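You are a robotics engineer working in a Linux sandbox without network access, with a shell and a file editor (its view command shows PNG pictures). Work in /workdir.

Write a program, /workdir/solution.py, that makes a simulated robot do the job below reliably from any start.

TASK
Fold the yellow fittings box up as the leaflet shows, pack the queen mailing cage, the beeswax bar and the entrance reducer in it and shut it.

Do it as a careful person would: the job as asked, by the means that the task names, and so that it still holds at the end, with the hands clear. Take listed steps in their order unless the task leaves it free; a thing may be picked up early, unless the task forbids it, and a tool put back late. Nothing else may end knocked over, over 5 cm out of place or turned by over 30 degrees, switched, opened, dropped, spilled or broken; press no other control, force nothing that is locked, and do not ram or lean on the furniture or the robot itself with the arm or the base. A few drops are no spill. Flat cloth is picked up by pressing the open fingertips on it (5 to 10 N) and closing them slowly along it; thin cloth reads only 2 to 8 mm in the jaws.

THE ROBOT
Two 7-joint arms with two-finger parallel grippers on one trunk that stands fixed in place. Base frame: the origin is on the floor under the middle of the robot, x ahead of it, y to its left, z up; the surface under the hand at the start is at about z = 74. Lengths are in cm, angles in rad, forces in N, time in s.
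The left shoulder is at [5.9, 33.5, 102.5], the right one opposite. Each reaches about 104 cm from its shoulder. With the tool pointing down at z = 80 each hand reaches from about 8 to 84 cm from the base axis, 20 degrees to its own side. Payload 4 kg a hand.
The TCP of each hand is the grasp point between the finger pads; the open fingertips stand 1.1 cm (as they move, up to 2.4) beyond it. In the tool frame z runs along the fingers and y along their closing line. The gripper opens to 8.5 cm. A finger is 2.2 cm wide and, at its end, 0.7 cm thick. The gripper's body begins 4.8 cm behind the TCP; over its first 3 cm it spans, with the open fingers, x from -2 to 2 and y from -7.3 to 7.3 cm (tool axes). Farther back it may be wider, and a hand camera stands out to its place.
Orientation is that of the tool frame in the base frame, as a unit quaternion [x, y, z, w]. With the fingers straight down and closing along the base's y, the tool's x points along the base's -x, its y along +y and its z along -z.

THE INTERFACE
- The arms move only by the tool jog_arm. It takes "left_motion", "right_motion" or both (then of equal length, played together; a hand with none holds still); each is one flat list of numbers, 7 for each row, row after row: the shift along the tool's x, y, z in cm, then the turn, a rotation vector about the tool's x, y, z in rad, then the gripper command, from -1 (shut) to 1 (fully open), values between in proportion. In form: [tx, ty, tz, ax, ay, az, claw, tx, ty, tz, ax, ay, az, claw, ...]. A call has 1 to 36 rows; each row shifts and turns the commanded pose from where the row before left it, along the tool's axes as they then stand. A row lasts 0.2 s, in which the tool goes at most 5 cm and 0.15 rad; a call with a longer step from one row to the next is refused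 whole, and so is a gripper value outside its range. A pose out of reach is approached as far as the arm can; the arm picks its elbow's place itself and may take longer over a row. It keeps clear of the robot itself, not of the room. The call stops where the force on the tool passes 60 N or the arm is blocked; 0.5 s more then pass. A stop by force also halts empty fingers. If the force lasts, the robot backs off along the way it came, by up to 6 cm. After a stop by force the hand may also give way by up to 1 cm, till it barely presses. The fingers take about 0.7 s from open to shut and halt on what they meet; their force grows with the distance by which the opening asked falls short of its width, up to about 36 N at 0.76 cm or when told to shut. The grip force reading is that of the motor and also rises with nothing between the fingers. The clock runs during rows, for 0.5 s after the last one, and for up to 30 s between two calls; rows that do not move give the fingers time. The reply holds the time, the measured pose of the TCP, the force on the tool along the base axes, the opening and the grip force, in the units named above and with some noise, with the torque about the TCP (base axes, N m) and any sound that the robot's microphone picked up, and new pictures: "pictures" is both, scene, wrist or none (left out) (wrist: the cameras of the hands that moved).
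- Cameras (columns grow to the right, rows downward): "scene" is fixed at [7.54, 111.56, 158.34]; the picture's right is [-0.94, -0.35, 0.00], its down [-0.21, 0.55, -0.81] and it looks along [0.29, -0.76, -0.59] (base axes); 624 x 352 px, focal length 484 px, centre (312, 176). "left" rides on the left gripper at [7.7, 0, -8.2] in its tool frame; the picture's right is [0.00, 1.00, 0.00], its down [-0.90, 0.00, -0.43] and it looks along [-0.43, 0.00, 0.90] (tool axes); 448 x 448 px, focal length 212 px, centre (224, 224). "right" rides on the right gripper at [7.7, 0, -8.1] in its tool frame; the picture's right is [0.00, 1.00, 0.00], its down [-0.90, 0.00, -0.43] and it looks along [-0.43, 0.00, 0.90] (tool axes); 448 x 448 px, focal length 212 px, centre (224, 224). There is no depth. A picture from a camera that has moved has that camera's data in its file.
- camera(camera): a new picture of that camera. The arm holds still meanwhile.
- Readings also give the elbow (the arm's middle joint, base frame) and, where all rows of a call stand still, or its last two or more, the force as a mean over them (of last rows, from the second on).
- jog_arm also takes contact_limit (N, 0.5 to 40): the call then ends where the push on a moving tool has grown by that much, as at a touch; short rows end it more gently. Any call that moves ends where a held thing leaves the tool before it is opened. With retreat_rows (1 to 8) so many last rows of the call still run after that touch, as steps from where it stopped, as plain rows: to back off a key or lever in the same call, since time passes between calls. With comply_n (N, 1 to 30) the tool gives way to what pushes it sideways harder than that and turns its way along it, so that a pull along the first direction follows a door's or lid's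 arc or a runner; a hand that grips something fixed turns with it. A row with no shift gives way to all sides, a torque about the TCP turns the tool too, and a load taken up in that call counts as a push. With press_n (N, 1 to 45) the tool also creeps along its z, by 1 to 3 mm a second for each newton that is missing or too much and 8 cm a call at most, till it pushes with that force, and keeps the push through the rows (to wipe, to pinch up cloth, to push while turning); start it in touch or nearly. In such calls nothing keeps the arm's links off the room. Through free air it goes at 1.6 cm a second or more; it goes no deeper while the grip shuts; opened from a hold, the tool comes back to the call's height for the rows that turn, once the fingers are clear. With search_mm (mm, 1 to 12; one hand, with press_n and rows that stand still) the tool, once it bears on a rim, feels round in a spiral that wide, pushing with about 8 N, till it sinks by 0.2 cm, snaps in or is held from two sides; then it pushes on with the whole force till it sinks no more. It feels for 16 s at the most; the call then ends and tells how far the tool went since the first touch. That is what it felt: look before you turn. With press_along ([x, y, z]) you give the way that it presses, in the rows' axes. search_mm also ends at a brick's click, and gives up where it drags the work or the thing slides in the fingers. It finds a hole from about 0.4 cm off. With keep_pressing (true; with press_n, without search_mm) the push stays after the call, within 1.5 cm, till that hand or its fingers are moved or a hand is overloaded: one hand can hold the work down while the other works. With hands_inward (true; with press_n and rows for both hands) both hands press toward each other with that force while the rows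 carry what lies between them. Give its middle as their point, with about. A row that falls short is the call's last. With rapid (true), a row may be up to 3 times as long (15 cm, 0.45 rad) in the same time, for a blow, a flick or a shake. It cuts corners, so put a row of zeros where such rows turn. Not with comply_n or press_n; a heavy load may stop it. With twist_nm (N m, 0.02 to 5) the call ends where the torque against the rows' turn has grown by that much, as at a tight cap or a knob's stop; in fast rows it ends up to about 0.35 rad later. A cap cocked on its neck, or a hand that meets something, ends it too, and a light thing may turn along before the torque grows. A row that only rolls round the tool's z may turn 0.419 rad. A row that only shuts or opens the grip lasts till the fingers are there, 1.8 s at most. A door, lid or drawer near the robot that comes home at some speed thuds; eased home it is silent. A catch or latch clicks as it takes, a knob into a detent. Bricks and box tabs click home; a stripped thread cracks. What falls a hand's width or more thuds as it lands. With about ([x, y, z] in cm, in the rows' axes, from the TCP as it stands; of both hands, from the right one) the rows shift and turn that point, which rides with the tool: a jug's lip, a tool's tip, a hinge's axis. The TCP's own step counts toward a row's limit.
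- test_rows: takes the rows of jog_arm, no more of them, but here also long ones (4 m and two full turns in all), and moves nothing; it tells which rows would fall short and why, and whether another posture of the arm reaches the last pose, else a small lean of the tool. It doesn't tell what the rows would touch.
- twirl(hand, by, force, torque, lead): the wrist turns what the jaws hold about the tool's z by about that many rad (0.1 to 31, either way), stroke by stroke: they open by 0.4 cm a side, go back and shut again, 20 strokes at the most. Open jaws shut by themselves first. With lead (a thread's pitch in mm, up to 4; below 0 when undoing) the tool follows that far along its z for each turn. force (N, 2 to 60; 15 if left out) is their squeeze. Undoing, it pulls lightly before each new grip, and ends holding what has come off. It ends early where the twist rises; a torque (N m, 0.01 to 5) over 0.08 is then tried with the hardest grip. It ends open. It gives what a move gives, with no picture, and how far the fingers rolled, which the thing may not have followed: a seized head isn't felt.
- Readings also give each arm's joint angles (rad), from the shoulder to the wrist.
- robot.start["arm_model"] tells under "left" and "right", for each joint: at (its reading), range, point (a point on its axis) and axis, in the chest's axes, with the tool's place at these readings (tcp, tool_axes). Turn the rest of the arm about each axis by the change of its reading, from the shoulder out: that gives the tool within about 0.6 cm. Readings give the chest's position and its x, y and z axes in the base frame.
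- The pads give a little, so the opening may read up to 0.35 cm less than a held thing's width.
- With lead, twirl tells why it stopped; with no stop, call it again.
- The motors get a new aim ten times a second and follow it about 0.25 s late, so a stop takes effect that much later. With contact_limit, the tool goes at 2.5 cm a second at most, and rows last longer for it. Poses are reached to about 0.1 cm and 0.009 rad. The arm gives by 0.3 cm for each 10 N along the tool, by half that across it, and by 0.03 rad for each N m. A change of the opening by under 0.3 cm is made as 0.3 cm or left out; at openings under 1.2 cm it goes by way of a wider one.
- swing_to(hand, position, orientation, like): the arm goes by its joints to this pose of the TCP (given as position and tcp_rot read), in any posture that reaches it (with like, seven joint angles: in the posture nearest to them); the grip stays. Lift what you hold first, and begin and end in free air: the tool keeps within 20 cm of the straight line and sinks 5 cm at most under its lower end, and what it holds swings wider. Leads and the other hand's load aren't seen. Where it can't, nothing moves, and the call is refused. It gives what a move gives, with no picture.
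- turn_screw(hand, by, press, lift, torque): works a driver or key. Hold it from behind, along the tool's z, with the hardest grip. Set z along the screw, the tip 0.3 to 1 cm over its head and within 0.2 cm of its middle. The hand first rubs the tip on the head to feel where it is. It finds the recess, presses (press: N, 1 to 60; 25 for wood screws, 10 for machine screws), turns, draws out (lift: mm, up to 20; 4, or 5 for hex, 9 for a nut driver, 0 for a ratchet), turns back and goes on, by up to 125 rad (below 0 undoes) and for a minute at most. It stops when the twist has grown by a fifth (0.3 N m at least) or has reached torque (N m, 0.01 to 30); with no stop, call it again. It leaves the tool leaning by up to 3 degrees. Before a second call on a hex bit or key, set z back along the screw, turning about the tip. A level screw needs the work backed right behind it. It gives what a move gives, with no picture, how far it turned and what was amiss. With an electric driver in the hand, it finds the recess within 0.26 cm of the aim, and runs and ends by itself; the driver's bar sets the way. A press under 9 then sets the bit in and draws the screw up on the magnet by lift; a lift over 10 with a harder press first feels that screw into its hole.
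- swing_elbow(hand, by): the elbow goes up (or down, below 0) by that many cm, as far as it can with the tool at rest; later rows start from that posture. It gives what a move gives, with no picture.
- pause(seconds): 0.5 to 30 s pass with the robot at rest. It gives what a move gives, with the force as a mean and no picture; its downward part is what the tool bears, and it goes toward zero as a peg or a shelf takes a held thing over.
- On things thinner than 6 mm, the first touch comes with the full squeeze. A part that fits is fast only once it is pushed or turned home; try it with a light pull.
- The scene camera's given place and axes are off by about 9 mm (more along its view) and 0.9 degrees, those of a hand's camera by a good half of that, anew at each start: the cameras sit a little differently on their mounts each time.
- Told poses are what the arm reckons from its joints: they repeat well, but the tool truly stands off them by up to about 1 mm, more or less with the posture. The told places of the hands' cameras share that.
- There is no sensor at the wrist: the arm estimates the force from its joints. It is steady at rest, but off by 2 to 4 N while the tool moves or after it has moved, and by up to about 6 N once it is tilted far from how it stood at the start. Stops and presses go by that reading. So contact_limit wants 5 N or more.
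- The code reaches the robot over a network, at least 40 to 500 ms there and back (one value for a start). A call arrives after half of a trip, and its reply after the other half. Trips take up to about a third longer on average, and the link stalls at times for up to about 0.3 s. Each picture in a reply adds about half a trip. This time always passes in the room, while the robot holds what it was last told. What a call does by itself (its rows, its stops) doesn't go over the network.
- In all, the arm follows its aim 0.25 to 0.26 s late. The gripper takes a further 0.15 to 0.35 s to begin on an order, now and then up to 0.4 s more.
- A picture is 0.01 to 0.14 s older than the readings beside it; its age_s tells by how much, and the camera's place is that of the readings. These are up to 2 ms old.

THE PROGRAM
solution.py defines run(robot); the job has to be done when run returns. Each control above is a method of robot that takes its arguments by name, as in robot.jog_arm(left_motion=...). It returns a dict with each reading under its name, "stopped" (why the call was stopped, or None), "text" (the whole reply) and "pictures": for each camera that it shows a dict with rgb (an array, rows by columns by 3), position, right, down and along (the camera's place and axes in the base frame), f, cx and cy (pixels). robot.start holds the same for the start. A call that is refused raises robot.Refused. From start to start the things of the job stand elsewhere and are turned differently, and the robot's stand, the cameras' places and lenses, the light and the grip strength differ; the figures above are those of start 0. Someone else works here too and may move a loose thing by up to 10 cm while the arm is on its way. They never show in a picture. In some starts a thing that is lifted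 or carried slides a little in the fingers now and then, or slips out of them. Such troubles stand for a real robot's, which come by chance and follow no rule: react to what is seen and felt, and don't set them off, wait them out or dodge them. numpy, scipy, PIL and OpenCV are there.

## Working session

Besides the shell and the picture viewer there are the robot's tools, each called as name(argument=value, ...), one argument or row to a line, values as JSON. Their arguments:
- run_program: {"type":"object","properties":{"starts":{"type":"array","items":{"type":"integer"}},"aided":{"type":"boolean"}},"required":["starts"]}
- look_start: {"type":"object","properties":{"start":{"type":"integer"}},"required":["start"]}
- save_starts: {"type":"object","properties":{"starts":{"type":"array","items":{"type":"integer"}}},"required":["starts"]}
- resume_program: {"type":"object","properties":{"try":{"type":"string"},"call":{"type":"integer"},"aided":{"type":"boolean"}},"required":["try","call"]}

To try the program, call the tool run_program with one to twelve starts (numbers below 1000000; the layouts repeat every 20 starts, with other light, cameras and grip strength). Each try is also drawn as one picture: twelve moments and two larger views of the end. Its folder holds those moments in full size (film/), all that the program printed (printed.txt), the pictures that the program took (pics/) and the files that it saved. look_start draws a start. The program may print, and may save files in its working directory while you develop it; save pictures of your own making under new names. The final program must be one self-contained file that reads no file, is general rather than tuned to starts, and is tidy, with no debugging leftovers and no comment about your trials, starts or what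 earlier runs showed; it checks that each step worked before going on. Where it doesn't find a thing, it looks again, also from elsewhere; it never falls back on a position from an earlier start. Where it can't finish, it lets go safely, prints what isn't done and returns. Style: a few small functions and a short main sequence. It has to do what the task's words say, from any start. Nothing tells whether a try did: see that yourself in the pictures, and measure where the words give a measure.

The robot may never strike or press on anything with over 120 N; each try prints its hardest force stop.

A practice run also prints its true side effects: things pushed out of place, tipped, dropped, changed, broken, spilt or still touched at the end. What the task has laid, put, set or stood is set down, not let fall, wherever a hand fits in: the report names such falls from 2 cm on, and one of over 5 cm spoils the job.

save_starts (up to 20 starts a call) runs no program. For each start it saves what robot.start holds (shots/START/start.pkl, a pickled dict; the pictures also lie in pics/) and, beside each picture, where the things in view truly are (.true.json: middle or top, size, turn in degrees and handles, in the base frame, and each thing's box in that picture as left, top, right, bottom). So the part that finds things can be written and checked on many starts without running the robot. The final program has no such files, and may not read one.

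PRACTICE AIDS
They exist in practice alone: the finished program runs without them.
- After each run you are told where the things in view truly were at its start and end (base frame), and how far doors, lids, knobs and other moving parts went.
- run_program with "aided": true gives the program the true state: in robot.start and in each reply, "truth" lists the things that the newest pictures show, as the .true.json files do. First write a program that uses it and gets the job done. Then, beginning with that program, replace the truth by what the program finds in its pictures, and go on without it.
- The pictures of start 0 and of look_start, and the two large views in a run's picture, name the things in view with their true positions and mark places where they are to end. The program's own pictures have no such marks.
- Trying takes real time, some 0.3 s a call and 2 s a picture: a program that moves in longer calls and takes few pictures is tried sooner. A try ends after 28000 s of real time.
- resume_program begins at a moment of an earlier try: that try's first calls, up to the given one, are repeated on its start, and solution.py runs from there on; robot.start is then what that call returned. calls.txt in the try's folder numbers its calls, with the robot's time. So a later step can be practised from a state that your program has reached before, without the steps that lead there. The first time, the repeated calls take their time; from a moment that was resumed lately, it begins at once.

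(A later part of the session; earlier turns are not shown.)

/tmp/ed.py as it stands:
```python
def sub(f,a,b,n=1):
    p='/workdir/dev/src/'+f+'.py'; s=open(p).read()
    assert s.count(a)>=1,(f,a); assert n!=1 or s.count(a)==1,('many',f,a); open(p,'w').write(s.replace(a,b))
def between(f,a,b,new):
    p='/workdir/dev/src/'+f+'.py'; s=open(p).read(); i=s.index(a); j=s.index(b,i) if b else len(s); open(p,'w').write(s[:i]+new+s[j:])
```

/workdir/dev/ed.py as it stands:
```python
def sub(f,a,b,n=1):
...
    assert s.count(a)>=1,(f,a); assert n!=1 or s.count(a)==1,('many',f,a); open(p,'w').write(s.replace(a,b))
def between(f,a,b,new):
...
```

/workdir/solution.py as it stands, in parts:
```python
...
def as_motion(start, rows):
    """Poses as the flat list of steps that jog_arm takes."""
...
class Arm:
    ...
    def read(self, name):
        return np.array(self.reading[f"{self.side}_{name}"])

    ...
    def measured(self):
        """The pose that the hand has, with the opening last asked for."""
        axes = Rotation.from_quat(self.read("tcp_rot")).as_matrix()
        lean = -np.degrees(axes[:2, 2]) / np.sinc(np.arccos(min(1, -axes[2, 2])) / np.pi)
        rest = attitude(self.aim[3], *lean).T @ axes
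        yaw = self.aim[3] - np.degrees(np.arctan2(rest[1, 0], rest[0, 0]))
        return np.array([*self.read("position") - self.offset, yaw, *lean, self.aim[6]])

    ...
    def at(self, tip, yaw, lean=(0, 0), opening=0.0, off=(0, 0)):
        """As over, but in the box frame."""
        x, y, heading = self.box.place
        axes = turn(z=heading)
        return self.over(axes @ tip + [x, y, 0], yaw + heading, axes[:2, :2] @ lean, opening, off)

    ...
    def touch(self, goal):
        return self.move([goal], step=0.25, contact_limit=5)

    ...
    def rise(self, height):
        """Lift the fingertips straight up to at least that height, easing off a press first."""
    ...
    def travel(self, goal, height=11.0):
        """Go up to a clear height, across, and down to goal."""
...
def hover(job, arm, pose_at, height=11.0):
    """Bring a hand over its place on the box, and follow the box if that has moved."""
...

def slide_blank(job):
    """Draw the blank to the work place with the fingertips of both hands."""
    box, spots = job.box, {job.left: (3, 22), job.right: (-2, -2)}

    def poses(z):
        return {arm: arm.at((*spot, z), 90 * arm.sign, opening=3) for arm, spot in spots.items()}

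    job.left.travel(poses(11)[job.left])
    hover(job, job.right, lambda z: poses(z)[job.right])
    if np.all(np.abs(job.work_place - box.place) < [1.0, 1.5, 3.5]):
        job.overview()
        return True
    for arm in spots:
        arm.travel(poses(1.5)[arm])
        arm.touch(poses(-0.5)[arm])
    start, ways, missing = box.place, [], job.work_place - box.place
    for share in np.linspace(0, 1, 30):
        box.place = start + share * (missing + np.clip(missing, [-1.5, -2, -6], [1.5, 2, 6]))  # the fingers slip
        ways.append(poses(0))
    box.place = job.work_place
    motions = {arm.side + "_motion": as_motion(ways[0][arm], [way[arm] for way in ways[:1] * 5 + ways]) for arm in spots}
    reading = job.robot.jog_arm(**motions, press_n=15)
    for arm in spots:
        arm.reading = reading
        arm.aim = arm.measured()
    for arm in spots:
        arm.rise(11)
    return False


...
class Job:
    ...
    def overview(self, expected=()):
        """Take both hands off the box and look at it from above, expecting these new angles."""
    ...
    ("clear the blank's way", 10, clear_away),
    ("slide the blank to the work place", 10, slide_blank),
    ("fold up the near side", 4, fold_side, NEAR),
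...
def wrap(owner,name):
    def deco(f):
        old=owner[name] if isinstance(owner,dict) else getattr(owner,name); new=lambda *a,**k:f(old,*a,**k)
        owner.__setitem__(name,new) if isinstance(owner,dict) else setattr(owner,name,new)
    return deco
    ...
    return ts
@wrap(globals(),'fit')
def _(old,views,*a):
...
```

```bash
cd /workdir; cat dev/src/f_steps.py
```

```text
# ---------------------------------------------------------------- folding

def hover(job, arm, pose_at, height=11.0):
    """Bring a hand over its place on the box, and follow the box if that has moved."""
    for _ in range(3):
        goal = pose_at(height)
        arm.travel(goal, height)
        job.look()
        if np.linalg.norm((pose_at(height) - goal)[:3]) < 1.0:
            return
    raise Trouble("the box keeps moving")


def pin(job, arm, u, v, yaw, lean=0.0, opening=3.0):
    """Hold the card down on the table with the fingertips."""
    off = (-1.1 * np.sign(round(attitude(yaw, 0, lean)[2, 0], 1)), 0)

    def pose_at(z):
        return arm.at((u, v, z), yaw, (0, lean), opening, off)

    hover(job, arm, pose_at)
    arm.move([pose_at(1.5)])
    if not arm.touch(pose_at(-0.5)):
        raise Trouble("the hand found nothing to hold down")
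    arm.press(30)


def across(arm, hinge, out, yaw):
    """Poses in the plane across a hinge: the fingers' inner side r out from it and z up."""
    off = (-1.1 * np.sign(attitude(yaw, 0, 0)[:2, 0] @ out), 0)
    return lambda r, z: arm.at((*np.add(hinge, np.multiply(out, r)), z), yaw, opening=3, off=off)


def pry_up(job, arm, at, width, top=70):
    """Raise a panel that lies flat: push the fingertips on its cut edge and lift that."""
    hover(job, arm, lambda z: at(width + 1, z))
    arm.move([at(width + 1, 0.8)])
    arm.touch(at(width + 1, -0.3))
    floor = np.clip(arm.height(), 0.03, 0.12)
    radius = width - 1.3
    arm.move([at(width + 0.8, floor), at(radius, floor)], step=0.4)
    arc = [(radius + angle / 175, angle) for angle in range(10, top + 1, 10)]
    arm.move([at(r * cos(angle), floor + r * sin(angle)) for r, angle in arc], step=0.8)
    clear = width + 0.8
    arm.move([at(clear * cos(top), clear * sin(top)), at(width + 1.5, clear * sin(top))], step=1)


def sweep(at, width, first, last):
    """The way on which the fingers lead a raised panel from one angle to another."""
    radius = width - 0.75
    return [at(width * cos(angle) + 0.15, min(radius - 0.2, width * sin(angle) - 1.3)) if angle <= 90
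            else at(radius * cos(angle) + 0.15 * sin(angle), 0.15 + radius * sin(angle) - 0.15 * cos(angle))
            for angle in np.linspace(first, last, int(abs(last - first) / 7) + 2)]


def get_under(job, arm, at, width, panel):
    """Put the fingertips beside a panel's edge, with that raised enough to go under it."""
    for _ in range(3):
        if job.box.angles.get(panel, 0) > 18:
            hover(job, arm, lambda z: at(width + 1.5, z))
            return arm.move([at(width + 1.5, 0.75)])
        pry_up(job, arm, at, width)
        arm.travel(at(width - 2, 11))
        job.box.angles[panel] = 26
        job.look()
        job.measure(panel)
    raise Trouble(f"the {panel} does not lift")


def fold_side(job, side):
    """Fold a side well past upright, so that it springs back to upright."""
    folder, holder = (job.right, job.left) if side == NEAR else (job.left, job.right)
    panel = NAMES[side] + " side"
    at = across(folder, (8.65 * side, 0), (side, 0), 0 if side == NEAR else 180)
    folder.travel(at(9, 14))
    pin(job, holder, -5.5 * side, 0, 180 if side == NEAR else 0)
    get_under(job, folder, at, 4.8, panel)
    folder.move(sweep(at, 4.8, 25, 150))
    r, z = -3.9, 1.6
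    for _ in range(12):
        folder.move([at(r, z)], step=0.3)
        if folder.height() < 1.85:
            break
        deeper = np.clip(folder.height() - 1.8, 0.15, 0.4)
        r, z = r - 0.4 * deeper, z - deeper
    folder.move(sweep(at, 4.8, 150, 75) + [at(3, 3.9), at(3, 11)])
    job.overview({panel: 85, NAMES[side] + " front ear": -34, NAMES[side] + " back ear": -34})
    return job.measure(panel) > 78


def fold_ear(job, arm, side, end, yaw):
    """Swing an ear in with the shut fingers, far enough that it stays square."""
    half_u, half_v = (1.1, 0.8) if yaw % 180 == 0 else (0.8, 1.1)

    def behind(angle, z=1.3):
        gap = 0.15 + half_u * abs(cos(angle)) + half_v * abs(sin(angle))
        inward, along = 4 * sin(angle) - gap * cos(angle), 4 * cos(angle) + gap * sin(angle)
        lean = (10 * side * cos(angle), 10 * end * sin(angle))
        return arm.at((side * (8.65 - inward), end * (7.32 + along), z), yaw, lean)

    hover(job, arm, lambda z: behind(-62, z))
    angles = [*np.linspace(-62, 165, 24), 165, 165, 165, *np.linspace(150, 65, 7)]
    arm.move([behind(angle) for angle in angles] + [behind(65, 11)])


def fold_ears(job, arm, end, yaw, least):
    ears = {side: f"{name} {'front' if end == FRONT else 'back'} ear" for side, name in NAMES.items()}
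    for side, ear in ears.items():
        if job.box.angles[ear] < least:
            fold_ear(job, arm, side, end, yaw)
            job.box.angles[ear] = 84
    job.overview()
    return min(job.measure(ear) for ear in ears.values()) >= least


def fold_front_ears(job):
    pin(job, job.left, 0, 6, 90, lean=25)
    job.box.angles.update({"near side": 82, "far side": 82})
    return fold_ears(job, job.right, FRONT, 0, 70)


def on_inner_wall(front_wall, wall_top, inner_wall, out):
    """(v, z) of a point on the inner wall's outer face, at these angles of the three hinges."""
    a, b, c = np.cumsum([front_wall, wall_top, inner_wall])
    return np.array([-7.65 - 4.81 * cos(a) - 0.67 * cos(b) - out * cos(c) - 0.15 * sin(c),
                     0.15 + 4.81 * sin(a) + 0.67 * sin(b) + out * sin(c) - 0.15 * cos(c)])


def front_finger(arm, point, lean, opening, thickness=0.0):
    """The pose that brings the finger on the box's side to a point (v, z)."""
    return arm.at((4.5, *point), -180, (0, -lean), opening, (0, -opening / 2 - thickness))


def lift_front(job):
    """Bend the front panels up till a finger fits under their edge."""
    arm, angles = job.right, job.box.angles
    for _ in range(5):
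        if angles.get("front wall", 0) < 30:
            pry_up(job, arm, across(arm, (0, -7.65), (0, -1), -90), 10.0, top=60)
            angles.update({"front wall": 8, "wall top": 12})
        hover(job, arm, lambda z: front_finger(arm, (-19.5, z), 40, 0, 0.7))
        if on_inner_wall(job.measure("front wall", "wall top"), angles["wall top"], 0, 4.5)[1] > 2.0:
            return
    raise Trouble("the front wall does not lift")


def roll_front(job):
    """Raise the front wall and roll the inner wall down over the ears, between the jaws."""
    arm = job.right
    finger = functools.partial(front_finger, arm)
    arm.move([finger((-19.5, 3), 40, 0, 0.7)])
    arm.move([finger((v, 1.4), 40, 0, 0.7) for v in (-19.5, -15.3)], step=1, contact_limit=15)
    points = [on_inner_wall(11 + 77 * f, 12 + 10 * f, 1 + 5 * f, 3.2) for f in np.linspace(0, 1, 10)]
    arm.move([finger(point, 40, np.interp(point[1], [5, 8], [0, 5.35]), 0.7) for point in points], step=1)
    arm.move([finger(on_inner_wall(90, top, inner, 3.3), 40, 5.35, thickness)
              for top, inner, thickness in ((35, 10, 0.5), (48, 16, 0.25), (60, 24, 0))], step=0.4)
    way = []
    for top, inner in ((65, 35), (65, 53), (66, 69), (68, 82), (70, 92), (75, 97), (80, 100)):
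        point = on_inner_wall(90, top, inner, 3.3)
        jaws = point - [-7.8, min(2.4, point[1])]
        way.append(finger(point, np.degrees(np.arctan2(jaws[1], jaws[0])), np.hypot(*jaws)))
    arm.move(way, step=0.3, twist=3)


def seat_tabs(job):
    """With the walls pinched together, press on the wall top till the tabs click into the slots."""
    left, right = job.left, job.right

    def pose_at(z):
        return left.at((-6, -7.0, z), 0, (-14, 12), off=(1.1, 0))

    left.travel(pose_at(6.6), 10)
    left.touch(pose_at(4.5))
    for _ in range(3):
        if left.clicks + right.clicks < 2:
            right.grip(0.3)
            left.press(35)
            right.grip(1.22)


def fold_front(job):
    pin(job, job.left, 0, 6, 90, lean=25)
    job.left.clicks = job.right.clicks = 0
    lift_front(job)
    roll_front(job)
    seat_tabs(job)
    if not job.left.clicks + job.right.clicks:
        job.overview({"front wall": 50, "wall top": 55, "inner wall": 55})
        return False
    job.overview({"front wall": 89.5, "wall top": 87, "inner wall": 93.5, "near side": 89.3, "far side": 89.3,
                  "near front ear": 89.6, "far front ear": 89.6})
    return True


def clamp_pose(arm, z=2.2, opening=0.0, tilt=0.0):
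    """The jaws on either side of the front wall, with the tray tilted about its front edge."""
    tip = turn(x=tilt) @ [0, 0.48, z] - [0, 7.8, 0]
    return arm.at(tip, -180, (0, -tilt), opening)


def move_tray(job, place):
    """Slide the box to a place with the hand that clamps its front wall."""
    job.box.place = place
    job.right.move([clamp_pose(job.right)], step=0.7, twist=1)


def clamp_front(job):
    arm = job.right
    hover(job, arm, lambda z: clamp_pose(arm, z, 3.5))
    if arm.move([clamp_pose(arm, 6, 3.5), clamp_pose(arm, 2.2, 3.5)], step=1, contact_limit=10):
        raise Trouble("the fingers came down on the front wall")
    if not 0.6 < arm.grip(0) < 1.4:
        raise Trouble("the front wall is not between the fingers")
    if np.any(np.abs(job.box.place - job.work_place) > [2, 2, 5]):
        move_tray(job, job.work_place)


def fold_back_ears(job):
    clamp_front(job)
    return fold_ears(job, job.left, BACK, 270, 80)


def on_lid(back_wall, lid, out):
    """(v, z) of a point on the lid's outer face, at these angles of the two hinges."""
    slope = back_wall + lid
    return np.array([7.65 + 4.81 * cos(back_wall) + out * cos(slope) + 0.15 * sin(slope),
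                     0.15 + 4.81 * sin(back_wall) + out * sin(slope) - 0.15 * cos(slope)])


def under_lid(arm, point, u=0.0):
    return arm.at((u, *point), 180, (0, 50), off=(0, 0.7))


def raise_back(job):
    """Raise the back wall with the lid.

    The right hand, clamped on the front wall, draws the tray clear of what stands to the left
    and tips it, so that the other hand gets under the lid.
    """
    left, right = job.left, job.right
    out = 12.6 if job.box.angles.get("flap", 0) > 30 else 16.5
    clamp_front(job)
    move_tray(job, job.work_place - [0, 11, 0])
    left.travel(under_lid(left, (32.5, 1.6)), 22)
    right.move([clamp_pose(right, tilt=10)], twist=3)
    if left.move([under_lid(left, (12.46 + out, 1.6))], step=1, contact_limit=10):
        raise Trouble("the hand does not get under the lid")
    right.move([clamp_pose(right)], twist=3)
    angles = [*range(10, 91, 10), 90, 70, 50, 35, 20]
    way = [under_lid(left, on_lid(angle, 8, np.interp(angle, [40, 80], [out, 10]))) for angle in angles]
    left.move(way + [under_lid(left, (32.5, 10))], step=2)
    left.rise(22)
    move_tray(job, job.work_place)
    job.overview({"back wall": 37, "lid": 5})
    return job.measure("back wall", "lid") > 14 and job.box.angles["back wall"] + job.box.angles["lid"] > 23


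def lay_lid_back(job):
    """Lay the lid on the table again, where its wings and flap can be creased."""
    arm = job.left
    clamp_front(job)
    points = [on_lid(angle, 0, 12) + [-0.8 * sin(angle), 0.3 + 0.8 * cos(angle)] for angle in range(55, 0, -10)]
    arm.travel(arm.at((0, 14, 20), 180, (0, 15)), 22)
    arm.move([arm.at((0, *point), 180, (0, 15)) for point in points + [(24.4, 0.45)] * 3], step=2)
    job.overview({"back wall": 7, "lid": 4})
    return job.measure("back wall", "lid") < 15


def crease(job, panel, hinge, out, yaw, top):
    """Fold a wing or the flap over to top; it keeps a good half of that."""
    arm = job.left
    at = across(arm, hinge, out, yaw)
    arm.travel(arm.at((0, 35, 17), max(yaw, 60), opening=3), 17)
    pin(job, job.right, 3 if out[0] < 0 else -3, 16.5, -90, lean=-30, opening=4.5)
    job.box.flat = "lid"
    get_under(job, arm, at, 3.9, panel)
    dwell = [at(-3.2, 0.3)] + [at(-3.2, -0.1)] * 3 if top > 160 else sweep(at, 3.9, top, top)
    arm.move(sweep(at, 3.9, 25, top) + dwell + sweep(at, 3.9, top, 50) + [at(3.5, 3), at(3.5, 11)])
    kept = 0.57 * (top - 12)
    job.overview({panel: kept})
    return job.measure(panel) > kept - 12


# ---------------------------------------------------------------- shutting

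def astride_lid(arm, lid, opening, tilt):
    """One finger on the lid and the other outside the flap; tilt turns the hand off the lid's plane."""
    return arm.at((3, *on_lid(90, lid, 8)), 180, (0, 90 - lid - tilt), opening, (0, -opening / 2))


def shut_lid(job):
    """Swing the lid over, squeeze the flap in behind the front wall and push the lid home."""
    left, right = job.left, job.right

    def on_wall(z):
        return right.at((-3, -7.4, z), -180, (0, -45), 1.5, (0, -0.75))

    hover(job, right, on_wall)
    right.move([on_wall(6)])
    right.touch(on_wall(4.5))
    right.press(15)
    job.look()
    edge = on_lid(job.measure("back wall", "lid"), job.box.angles["lid"], 14.3)
    left.travel(under_lid(left, (edge[0] + 4, 7), 3), 22)
    stations = (22, 5, 11), (45, 8, 12), (60, 8, 11), (75, 8, 10), (90, 10, 8.5), (90, 20, 8.5), (90, 30, 8.5), (90, 40, 8.5)
    left.move([under_lid(left, on_lid(*station), 3) for station in stations], step=2)
    left.move([astride_lid(left, 45, 0, 0)] + [astride_lid(left, 45, min(w, 8.4), -3) for w in range(11)])
    left.move([astride_lid(left, 52, 8.4, 5), astride_lid(left, 58, 8.4, 17)], step=1)
    left.move([astride_lid(left, 58, 8.4 - 2.2 * f, 17 + 9 * f) for f in (*np.linspace(0, 1, 7), 1, 1)])
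    left.move([astride_lid(left, lid, 6.2, 26) for lid in (65, 70, 75, 78)], step=0.3)
    left.move([astride_lid(left, 78, 6.2 + 1.2 * f, 26 - 8 * f) for f in np.linspace(0, 1, 4)]
              + [astride_lid(left, 80, 7.4, 8)])
    right.aim = right.measured()
    right.move([right.shifted(-8 * attitude(*right.aim[3:6])[:, 2])], step=1)
    left.move([astride_lid(left, lid, 7.4, tilt) for lid, tilt in ((86, -2), (90, -7), (92, -9))], step=0.5)
    job.overview({"back wall": 88, "lid": 92, "flap": 87, "near wing": 89, "far wing": 89})
    tucked = job.measure("back wall", "lid") + job.box.angles["lid"] > 174
    return tucked and min(job.measure(name + " wing") for name in NAMES.values()) > 45
```

```bash
cd /workdir; cat dev/src/b_model.py; cat dev/ed.py; ls runs | tail -20; cat runs/054_start6/log.txt | head -60
```

```text
# ---------------------------------------------------------------- what the box looks like

def both_halves(*corners):
    return [*corners, *[(-u, v) for u, v in corners[::-1]]]


def cut_out_blank():
    """Each panel's parent, a point on its hinge, the way out from that and its corners, lying flat."""
    panels = {
        "floor": (None, (0, 0), (0, 0), both_halves((8.65, -7.65), (8.65, 7.65))),
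        "front wall": ("floor", (0, -7.65), (0, -1), both_halves((8.75, -7.65), (8.75, -12.46))),
        "wall top": ("front wall", (0, -12.46), (0, -1), both_halves((8.35, -12.46), (8.35, -13.13))),
        "inner wall": ("wall top", (0, -13.13), (0, -1), both_halves((8.35, -13.13), (8.05, -17.7))),
        "back wall": ("floor", (0, 7.65), (0, 1), both_halves((8.65, 7.65), (8.65, 12.46))),
        "lid": ("back wall", (0, 12.46), (0, 1), both_halves((8.2, 12.46), (8.2, 26.75))),
        "flap": ("lid", (0, 26.75), (0, 1), both_halves((7.7, 26.75), (6.55, 30.65)))}
    shapes = {
        "side": ((8.65, -7.32), (13.45, -7.32), (13.45, 7.32), (8.65, 7.32)),
        "front ear": ((9.0, -7.32), (13.2, -7.32), (13.2, -11.5), (12.2, -13.33), (9.0, -13.33)),
        "back ear": ((8.95, 7.32), (13.2, 7.32), (13.2, 11.1), (12.2, 12.85), (8.95, 12.85)),
        "wing": ((8.2, 13), (9.65, 13.7), (11.15, 15.25), (12.15, 17.6), (12.15, 24.5), (8.2, 26.05)),
        "tab": ((3, -17.7), (6.3, -17.7), (6.3, -18), (3, -18)),
        "slot": ((2.9, -7.2), (6.55, -7.2), (6.55, -6.8), (2.9, -6.8))}
    for side, name in NAMES.items():
        hinges = {"side": ("floor", (8.65 * side, 0), (side, 0)), "wing": ("lid", (8.2 * side, 0), (side, 0)),
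                  "front ear": (name + " side", (0, -7.32), (0, -1)), "back ear": (name + " side", (0, 7.32), (0, 1)),
                  "tab": ("inner wall", (0, 0), (0, 0)), "slot": ("floor", (0, 0), (0, 0))}
        for part, corners in shapes.items():
            panels[f"{name} {part}"] = *hinges[part], [(side * u, v) for u, v in corners]
    return panels


PANELS = cut_out_blank()


def slab(corners, thickness, axes, origin, shades):
    """A solid to be painted: its two faces, its normal, and the shades of its rim and its faces."""
    faces = np.array([[(*corner, z) for corner in corners] for z in (0, thickness)]) @ axes.T + origin
    return faces, axes[:, 2], shades


def box_solids(place, angles, flat="floor"):
    """The panels of the box at a place (x, y, heading), with these hinges bent and one panel lying flat."""
    frames = {None: (np.eye(3), np.zeros(3))}
    for name, (parent, hinge, out, _) in PANELS.items():
        (axes, origin), pivot = frames[parent], np.array([*hinge, 0.15])
        fold = turn(*angles.get(name, 0) * np.array([out[1], -out[0]]))
        frames[name] = axes @ fold, origin + axes @ (pivot - fold @ pivot)
    lie = turn(z=place[2]) @ frames[flat][0].T
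    start = [*place[:2], TABLE] - lie @ frames[flat][1]
    return [slab(corners, 0.3, lie @ frames[name][0], start + lie @ frames[name][1],
                 (1, 0) if "slot" in name else (0.3, 1)) for name, (*_, corners) in PANELS.items()]


def rim_points(solids):
    """Points along the rims of solids, and the way that the rim runs at each."""
    rings = [faces[1] for faces, _, _ in solids]
    corners = np.concatenate(rings)
    sides = np.concatenate([np.roll(ring, -1, axis=0) for ring in rings]) - corners
    counts = (np.linalg.norm(sides, axis=1) / 0.613).astype(int)
    shares = np.concatenate([(np.arange(count) + 0.5) / max(count, 1) for count in counts])
    corners, sides = np.repeat(corners, counts, axis=0), np.repeat(sides, counts, axis=0)
    return corners + shares[:, None] * sides, sides / np.linalg.norm(sides, axis=1, keepdims=True)


# ---------------------------------------------------------------- matching models to pictures

def ramp(value, low, high):
    return np.clip((value - low) / (high - low), 0, 1).astype(np.float32)


def pick(image, pixels):
    return cv2.remap(image, pixels.astype(np.float32), None, cv2.INTER_LINEAR)


def edge_field(image, shrink):
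    """Which way each edge of an image faces, with faint and strong edges made nearly alike."""
    small = cv2.resize(image, None, fx=1 / shrink, fy=1 / shrink, interpolation=cv2.INTER_AREA)
    small = cv2.GaussianBlur(small.astype(np.float32), (0, 0), 1.0)
    across, down = cv2.Sobel(small, -1, 1, 0), cv2.Sobel(small, -1, 0, 1)
    strength = np.sqrt(cv2.GaussianBlur(across ** 2 + down ** 2, (0, 0), 2) + 60 ** 2)
    return np.dstack([across / strength, down / strength])


class View:
    """A picture with its camera; mount corrects the camera's told place (cm) and axes (degrees)."""

    def __init__(self, picture, opening, mount=np.zeros(6)):
        self.picture, self.mount = picture, mount
        self.rgb = picture["rgb"].astype(np.float32)
        self.clear = np.ones(self.rgb.shape[:2], np.float32)
        hand = both_halves((18 + 11 * opening, 243 + 3 * opening), (224, 410 - 11 * opening), (224, 448))
        between = both_halves((8.5 * opening, 240), (11.5 * opening, 400))
        cv2.fillConvexPoly(self.clear, np.int32(np.add(hand, [224, 0])), 0)
        cv2.fillConvexPoly(self.clear, np.int32(np.add(between, [224, 0])), float(opening > 2))
        red, green, blue = cv2.split(self.rgb)
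        yellow = np.maximum(red - blue, 3 * (red - 200)).clip(0)  # or white with glare
        self.attend(0.7 * (yellow + green * ramp(yellow, 29, 64)))

    def attend(self, feature):
        """Choose the image whose edges are matched."""
        self.edges = {shrink: edge_field(feature, shrink) for shrink in (1, 2, 4)}

    def camera(self):
        axes = np.transpose([self.picture[name] for name in ("right", "down", "along")])
        return self.picture["position"] + axes @ self.mount[:3], axes @ turn(*self.mount[3:])

    def project(self, points):
        origin, axes = self.camera()
        seen = (points - origin) @ axes
        centre = self.picture["cx"] - 0.5, self.picture["cy"] - 0.5
        return self.picture["f"] * seen[..., :2] / np.maximum(seen[..., 2:], 0.5) + centre

    def paint(self, solids):
        """The solids as this camera would see them, at twice its resolution."""
        image, origin = np.zeros(np.multiply(self.clear.shape, 2), np.uint8), self.camera()[0]
        middles = np.array([faces[1].mean(0) for faces, _, _ in solids])
        order = middles[:, 2] - 0.02 * np.linalg.norm(middles - origin, axis=1) + [s[2][1] == 0 for s in solids]
        for index in np.argsort(order):
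            faces, normal, (rim, face) = solids[index]
            front = int(normal @ (origin - middles[index]) > 0)
            corners = np.int32(16 * (2 * self.project(faces) + 0.5))
            if face:
                cv2.fillConvexPoly(image, cv2.convexHull(corners.reshape(-1, 2)), 255 * rim, shift=4)
            light = 0.55 + 0.45 * max(-0.4, normal[2] * (2 * front - 1))
            cv2.fillConvexPoly(image, corners[front], 255 * face * light, shift=4)
        return image

    def expected(self, solids, shrink):
        clear = self.clear[::shrink, ::shrink, None]
        return edge_field(self.paint(solids), 2 * shrink) * clear

    def marks(self, solids, shrink):
        """For each rim point: the normal of its edge, how far along that the edge is seen, and a weight."""
        points, along = rim_points(solids)
        pixels = self.project(points)
        normals = (self.project(points + 0.1 * along) - pixels)[:, ::-1] * [1, -1]
        normals /= np.linalg.norm(normals, axis=1, keepdims=True) + 1e-9
        lines = ((pixels + 0.5) / shrink - 0.5)[:, None] + np.arange(-8, 9)[:, None] * normals[:, None]
        model, seen = (np.sum(pick(field, lines) * normals[:, None], axis=2)
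                       for field in (self.expected(solids, shrink), self.edges[shrink]))
        model = model[:, 5:12] * np.hanning(9)[1:-1]
        fits = np.stack([np.sum(model * seen[:, k:k + 7], axis=1) for k in range(11)], axis=1)
        best = np.argmax(fits[:, 1:-1] - 0.05 * np.abs(np.arange(-4, 5)), axis=1)
        before, peak, after = (fits[np.arange(len(best)), best + k] for k in range(3))
        shift = best - 4 + np.clip((after - before) / np.maximum(4 * peak - 2 * before - 2 * after, 1e-3), -1, 1)
        return normals, np.sum(normals * pixels, axis=1) + shrink * shift, np.clip(peak / 4 - 0.3, 0, 1)


def agreement(views, solids, shrink=2):
    """How much edge the solids should show, and how much of that the pictures hold."""
    fields = [(view.expected(solids, shrink), view.edges[shrink]) for view in views]
    return np.sum([(np.vdot(model, model), np.vdot(model, seen)) for model, seen in fields], axis=0)


def fit(views, solids_at, guess, slack, shrinks=(4, 2, 1, 1)):
    """The values near a guess at which the solids' rims lie on the edges seen; slack says how near."""
    values = guess = np.array(guess, float)
    for shrink in shrinks:
        marks = [view.marks(solids_at(values), shrink) for view in views]

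        def misfit(trial):
            points = rim_points(solids_at(trial))[0]
            gaps = np.concatenate([np.sum(normals * view.project(points), axis=1) - goals
                                   for view, (normals, goals, _) in zip(views, marks)]) / shrink
            weights = np.concatenate([weights for _, _, weights in marks])
            return np.append(weights * np.sign(gaps) * np.sqrt(np.log1p((2 * gaps) ** 2)), (trial - guess) / slack)

        values = least_squares(misfit, values, x_scale=slack, max_nfev=12).x
    solids_at(values)
    return values


def sub(f,a,b,n=1):
    p='/workdir/dev/src/'+f.replace('.py','')+'.py'; s=open(p).read()
    assert s.count(a)>=1,(f,a); assert n!=1 or s.count(a)==1,('many',f,a); open(p,'w').write(s.replace(a,b))
def between(f,a,b,new):
    p='/workdir/dev/src/'+f.replace('.py','')+'.py'; s=open(p).read(); i=s.index(a); j=s.index(b,i) if b else len(s); open(p,'w').write(s[:i]+new+s[j:])
050_start12
050_start2
050_start3
051_start2
051_start3
052_start0
052_start1
052_start4
052_start5
053_start0
053_start1
053_start10
053_start3
054_start11
054_start13
054_start6
054_start7
054_start8
054_start9
055_start6
   wide search [42.14 21.19 18.41] q 0.84
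0 find the blank:
   calib [42.01 21.08 18.61] err [ 0.01  0.06 -0.32] [-0.21 -0.07  0.06  0.07  0.07 -0.07] [0.98, 0.99, 0.97, 0.98]
   calib [41.94 20.97 18.66] err [-0.06 -0.05 -0.27] [-0.15 -0.72 -0.08  0.06 -0.17 -0.17] [0.99, 0.96, 0.96, 0.98]
2 survey the table:
   work [44. 20.  0.] [-0.07 -0.11  0.  ]
31 clear the blank's way: 3:q0.3b0.2 4:q0.2 => False
54 clear the blank's way: 5:q0.3b0.2 5: 6:q0.2 6: 7: 7: 8:q0.3b0.2 8:e0.1
63 slide the blank to the: => False
79 slide the blank to the: => False
93 slide the blank to the: => False
107 slide the blank to the: => False
121 slide the blank to the: => False
135 slide the blank to the: => False
149 slide the blank to the: => False
163 slide the blank to the: => False
177 slide the blank to the:
   202 STOP stopped in row 7 (left hand): the force on the tool passed its limit at 60 N (the readings are from after the stop); the commanded pose is now the measured one
187 fold up the near side: => TROUBLE
  !! fold_side: stopped in row 7 (left hand): the force on the tool passed its limit at 60 N (the readings are from after the stop); the commanded pose is now the measured one
215 fold up the near side: NS=25/26(24 q0.87) NS=86(26 q0.89)
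254 fold up the far side: FS=29/29(29 q0.81) FS=86/86(31 q0.87)
294 fold in the front ears: NFE=81/82(35 q0.91) FFE=81/82(35 q0.91)
   357 heard: click, click
319 roll the front wall ov: FW=4/8,WT=17/12(38 q0.64)
366 fold in the back ears: NBE=87(43 q0.67) FBE=87/85(43 q0.68)
397 raise the back wall: BW=30,LID=2/2(45 q0.69)
425 lay the lid back: BW=6/6,LID=1/-1(47 q0.63)
448 crease the flap: FLA=32/33(50 q0.89) FLA=50/51(52 q0.66)
486 crease the far wing: FW=-2/0(55 q0.85) FW=26/28(57 q0.73) FW=88/89(59 q0.63)
535 crease the near wing: NW=-1/0(62 q0.88) NW=23/24(64 q0.82) NW=89/89(66 q0.62)
590 stand the lid up: BW=29,LID=4/2(68 q0.63)
  630 look71 [43.93 19.92 -0.12] moved [-0.01 -0.01  0.  ] err [ 0.    0.11 -0.07] q 0.47
618 pack the queen mailing: 69:q0.3b0.2 70:q0.3
636 pack the beeswax bar: 72:b0.2 73:b0.0
655 pack the entrance redu: 75: 76: 77: 78:e0.1 79:e0.1
683 shut the lid: BW=29,LID=3/2(82 q0.66) BW=87/87,LID=92/93(83 q0.93) NW=76(83 q0.93) FW=71/88(83 q0.93)
DONE
t 1623 rms [0.04 0.11 0.15]
```

```bash
cd /workdir; cat > /tmp/e.py <<'EOF'
exec(open('/workdir/dev/ed.py').read())
between('g_rest','def slide_blank(job):',None,'''def drag(job, poses):
    """Press the fingertips on the blank and draw it toward the work place, a little too far as they slip."""
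    box, arms = job.box, (job.left, job.right)
    for arm in arms:
        arm.travel(poses(1.5)[arm])
        arm.touch(poses(-0.5)[arm])
    start, ways, missing = box.place, [], job.work_place - box.place
    for share in np.linspace(0, 1, 30):
        box.place = start + share * (missing + np.clip(0.7 * missing, [-1.5, -2, -12], [1.5, 2, 12]))
        ways.append(poses(0))
    box.place = job.work_place
    motions = {arm.side + "_motion": as_motion(ways[0][arm], [way[arm] for way in ways[:1] * 5 + ways]) for arm in arms}
    reading = job.robot.jog_arm(**motions, press_n=18)
    for arm in arms:
        arm.reading = reading
        arm.aim = arm.measured()
    for arm in arms:
        arm.rise(11)


def slide_blank(job):
    """Bring the blank to the work place with both hands, content with less from round to round."""
    def poses(z):
        return {job.left: job.left.at((3, 22, z), 90, opening=3), job.right: job.right.at((-2, -11, z), -90, opening=3)}

    for leeway in np.linspace(1, 2.5, 8):
        job.left.travel(poses(11)[job.left])
        hover(job, job.right, lambda z: poses(z)[job.right])
        if np.all(np.abs(job.work_place - job.box.place) < leeway * np.array([1.0, 1.5, 3.5])):
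            job.overview()
            return True
        drag(job, poses)
    return False
''')
sub('h_main','("slide the blank to the work place", 10, slide_blank)','("slide the blank to the work place", 4, slide_blank)')
sub('z_dev',"@wrap(globals(),'fit')","""@wrap(globals(),'drag')
def _(old,job,poses): JOB.line+=' '+str(np.round(job.box.place-job.work_place,1)); old(job,poses)
@wrap(globals(),'fit')""")
EOF
python3 /tmp/e.py; grep -n DEBUG dev/src/*.py; dev/mk3; grep -n "DEBUG" solution.py | head
```

```text
dev/src/c_box.py:96:        DEBUG.append((score, share, place, sharpness(view, shape)))
```

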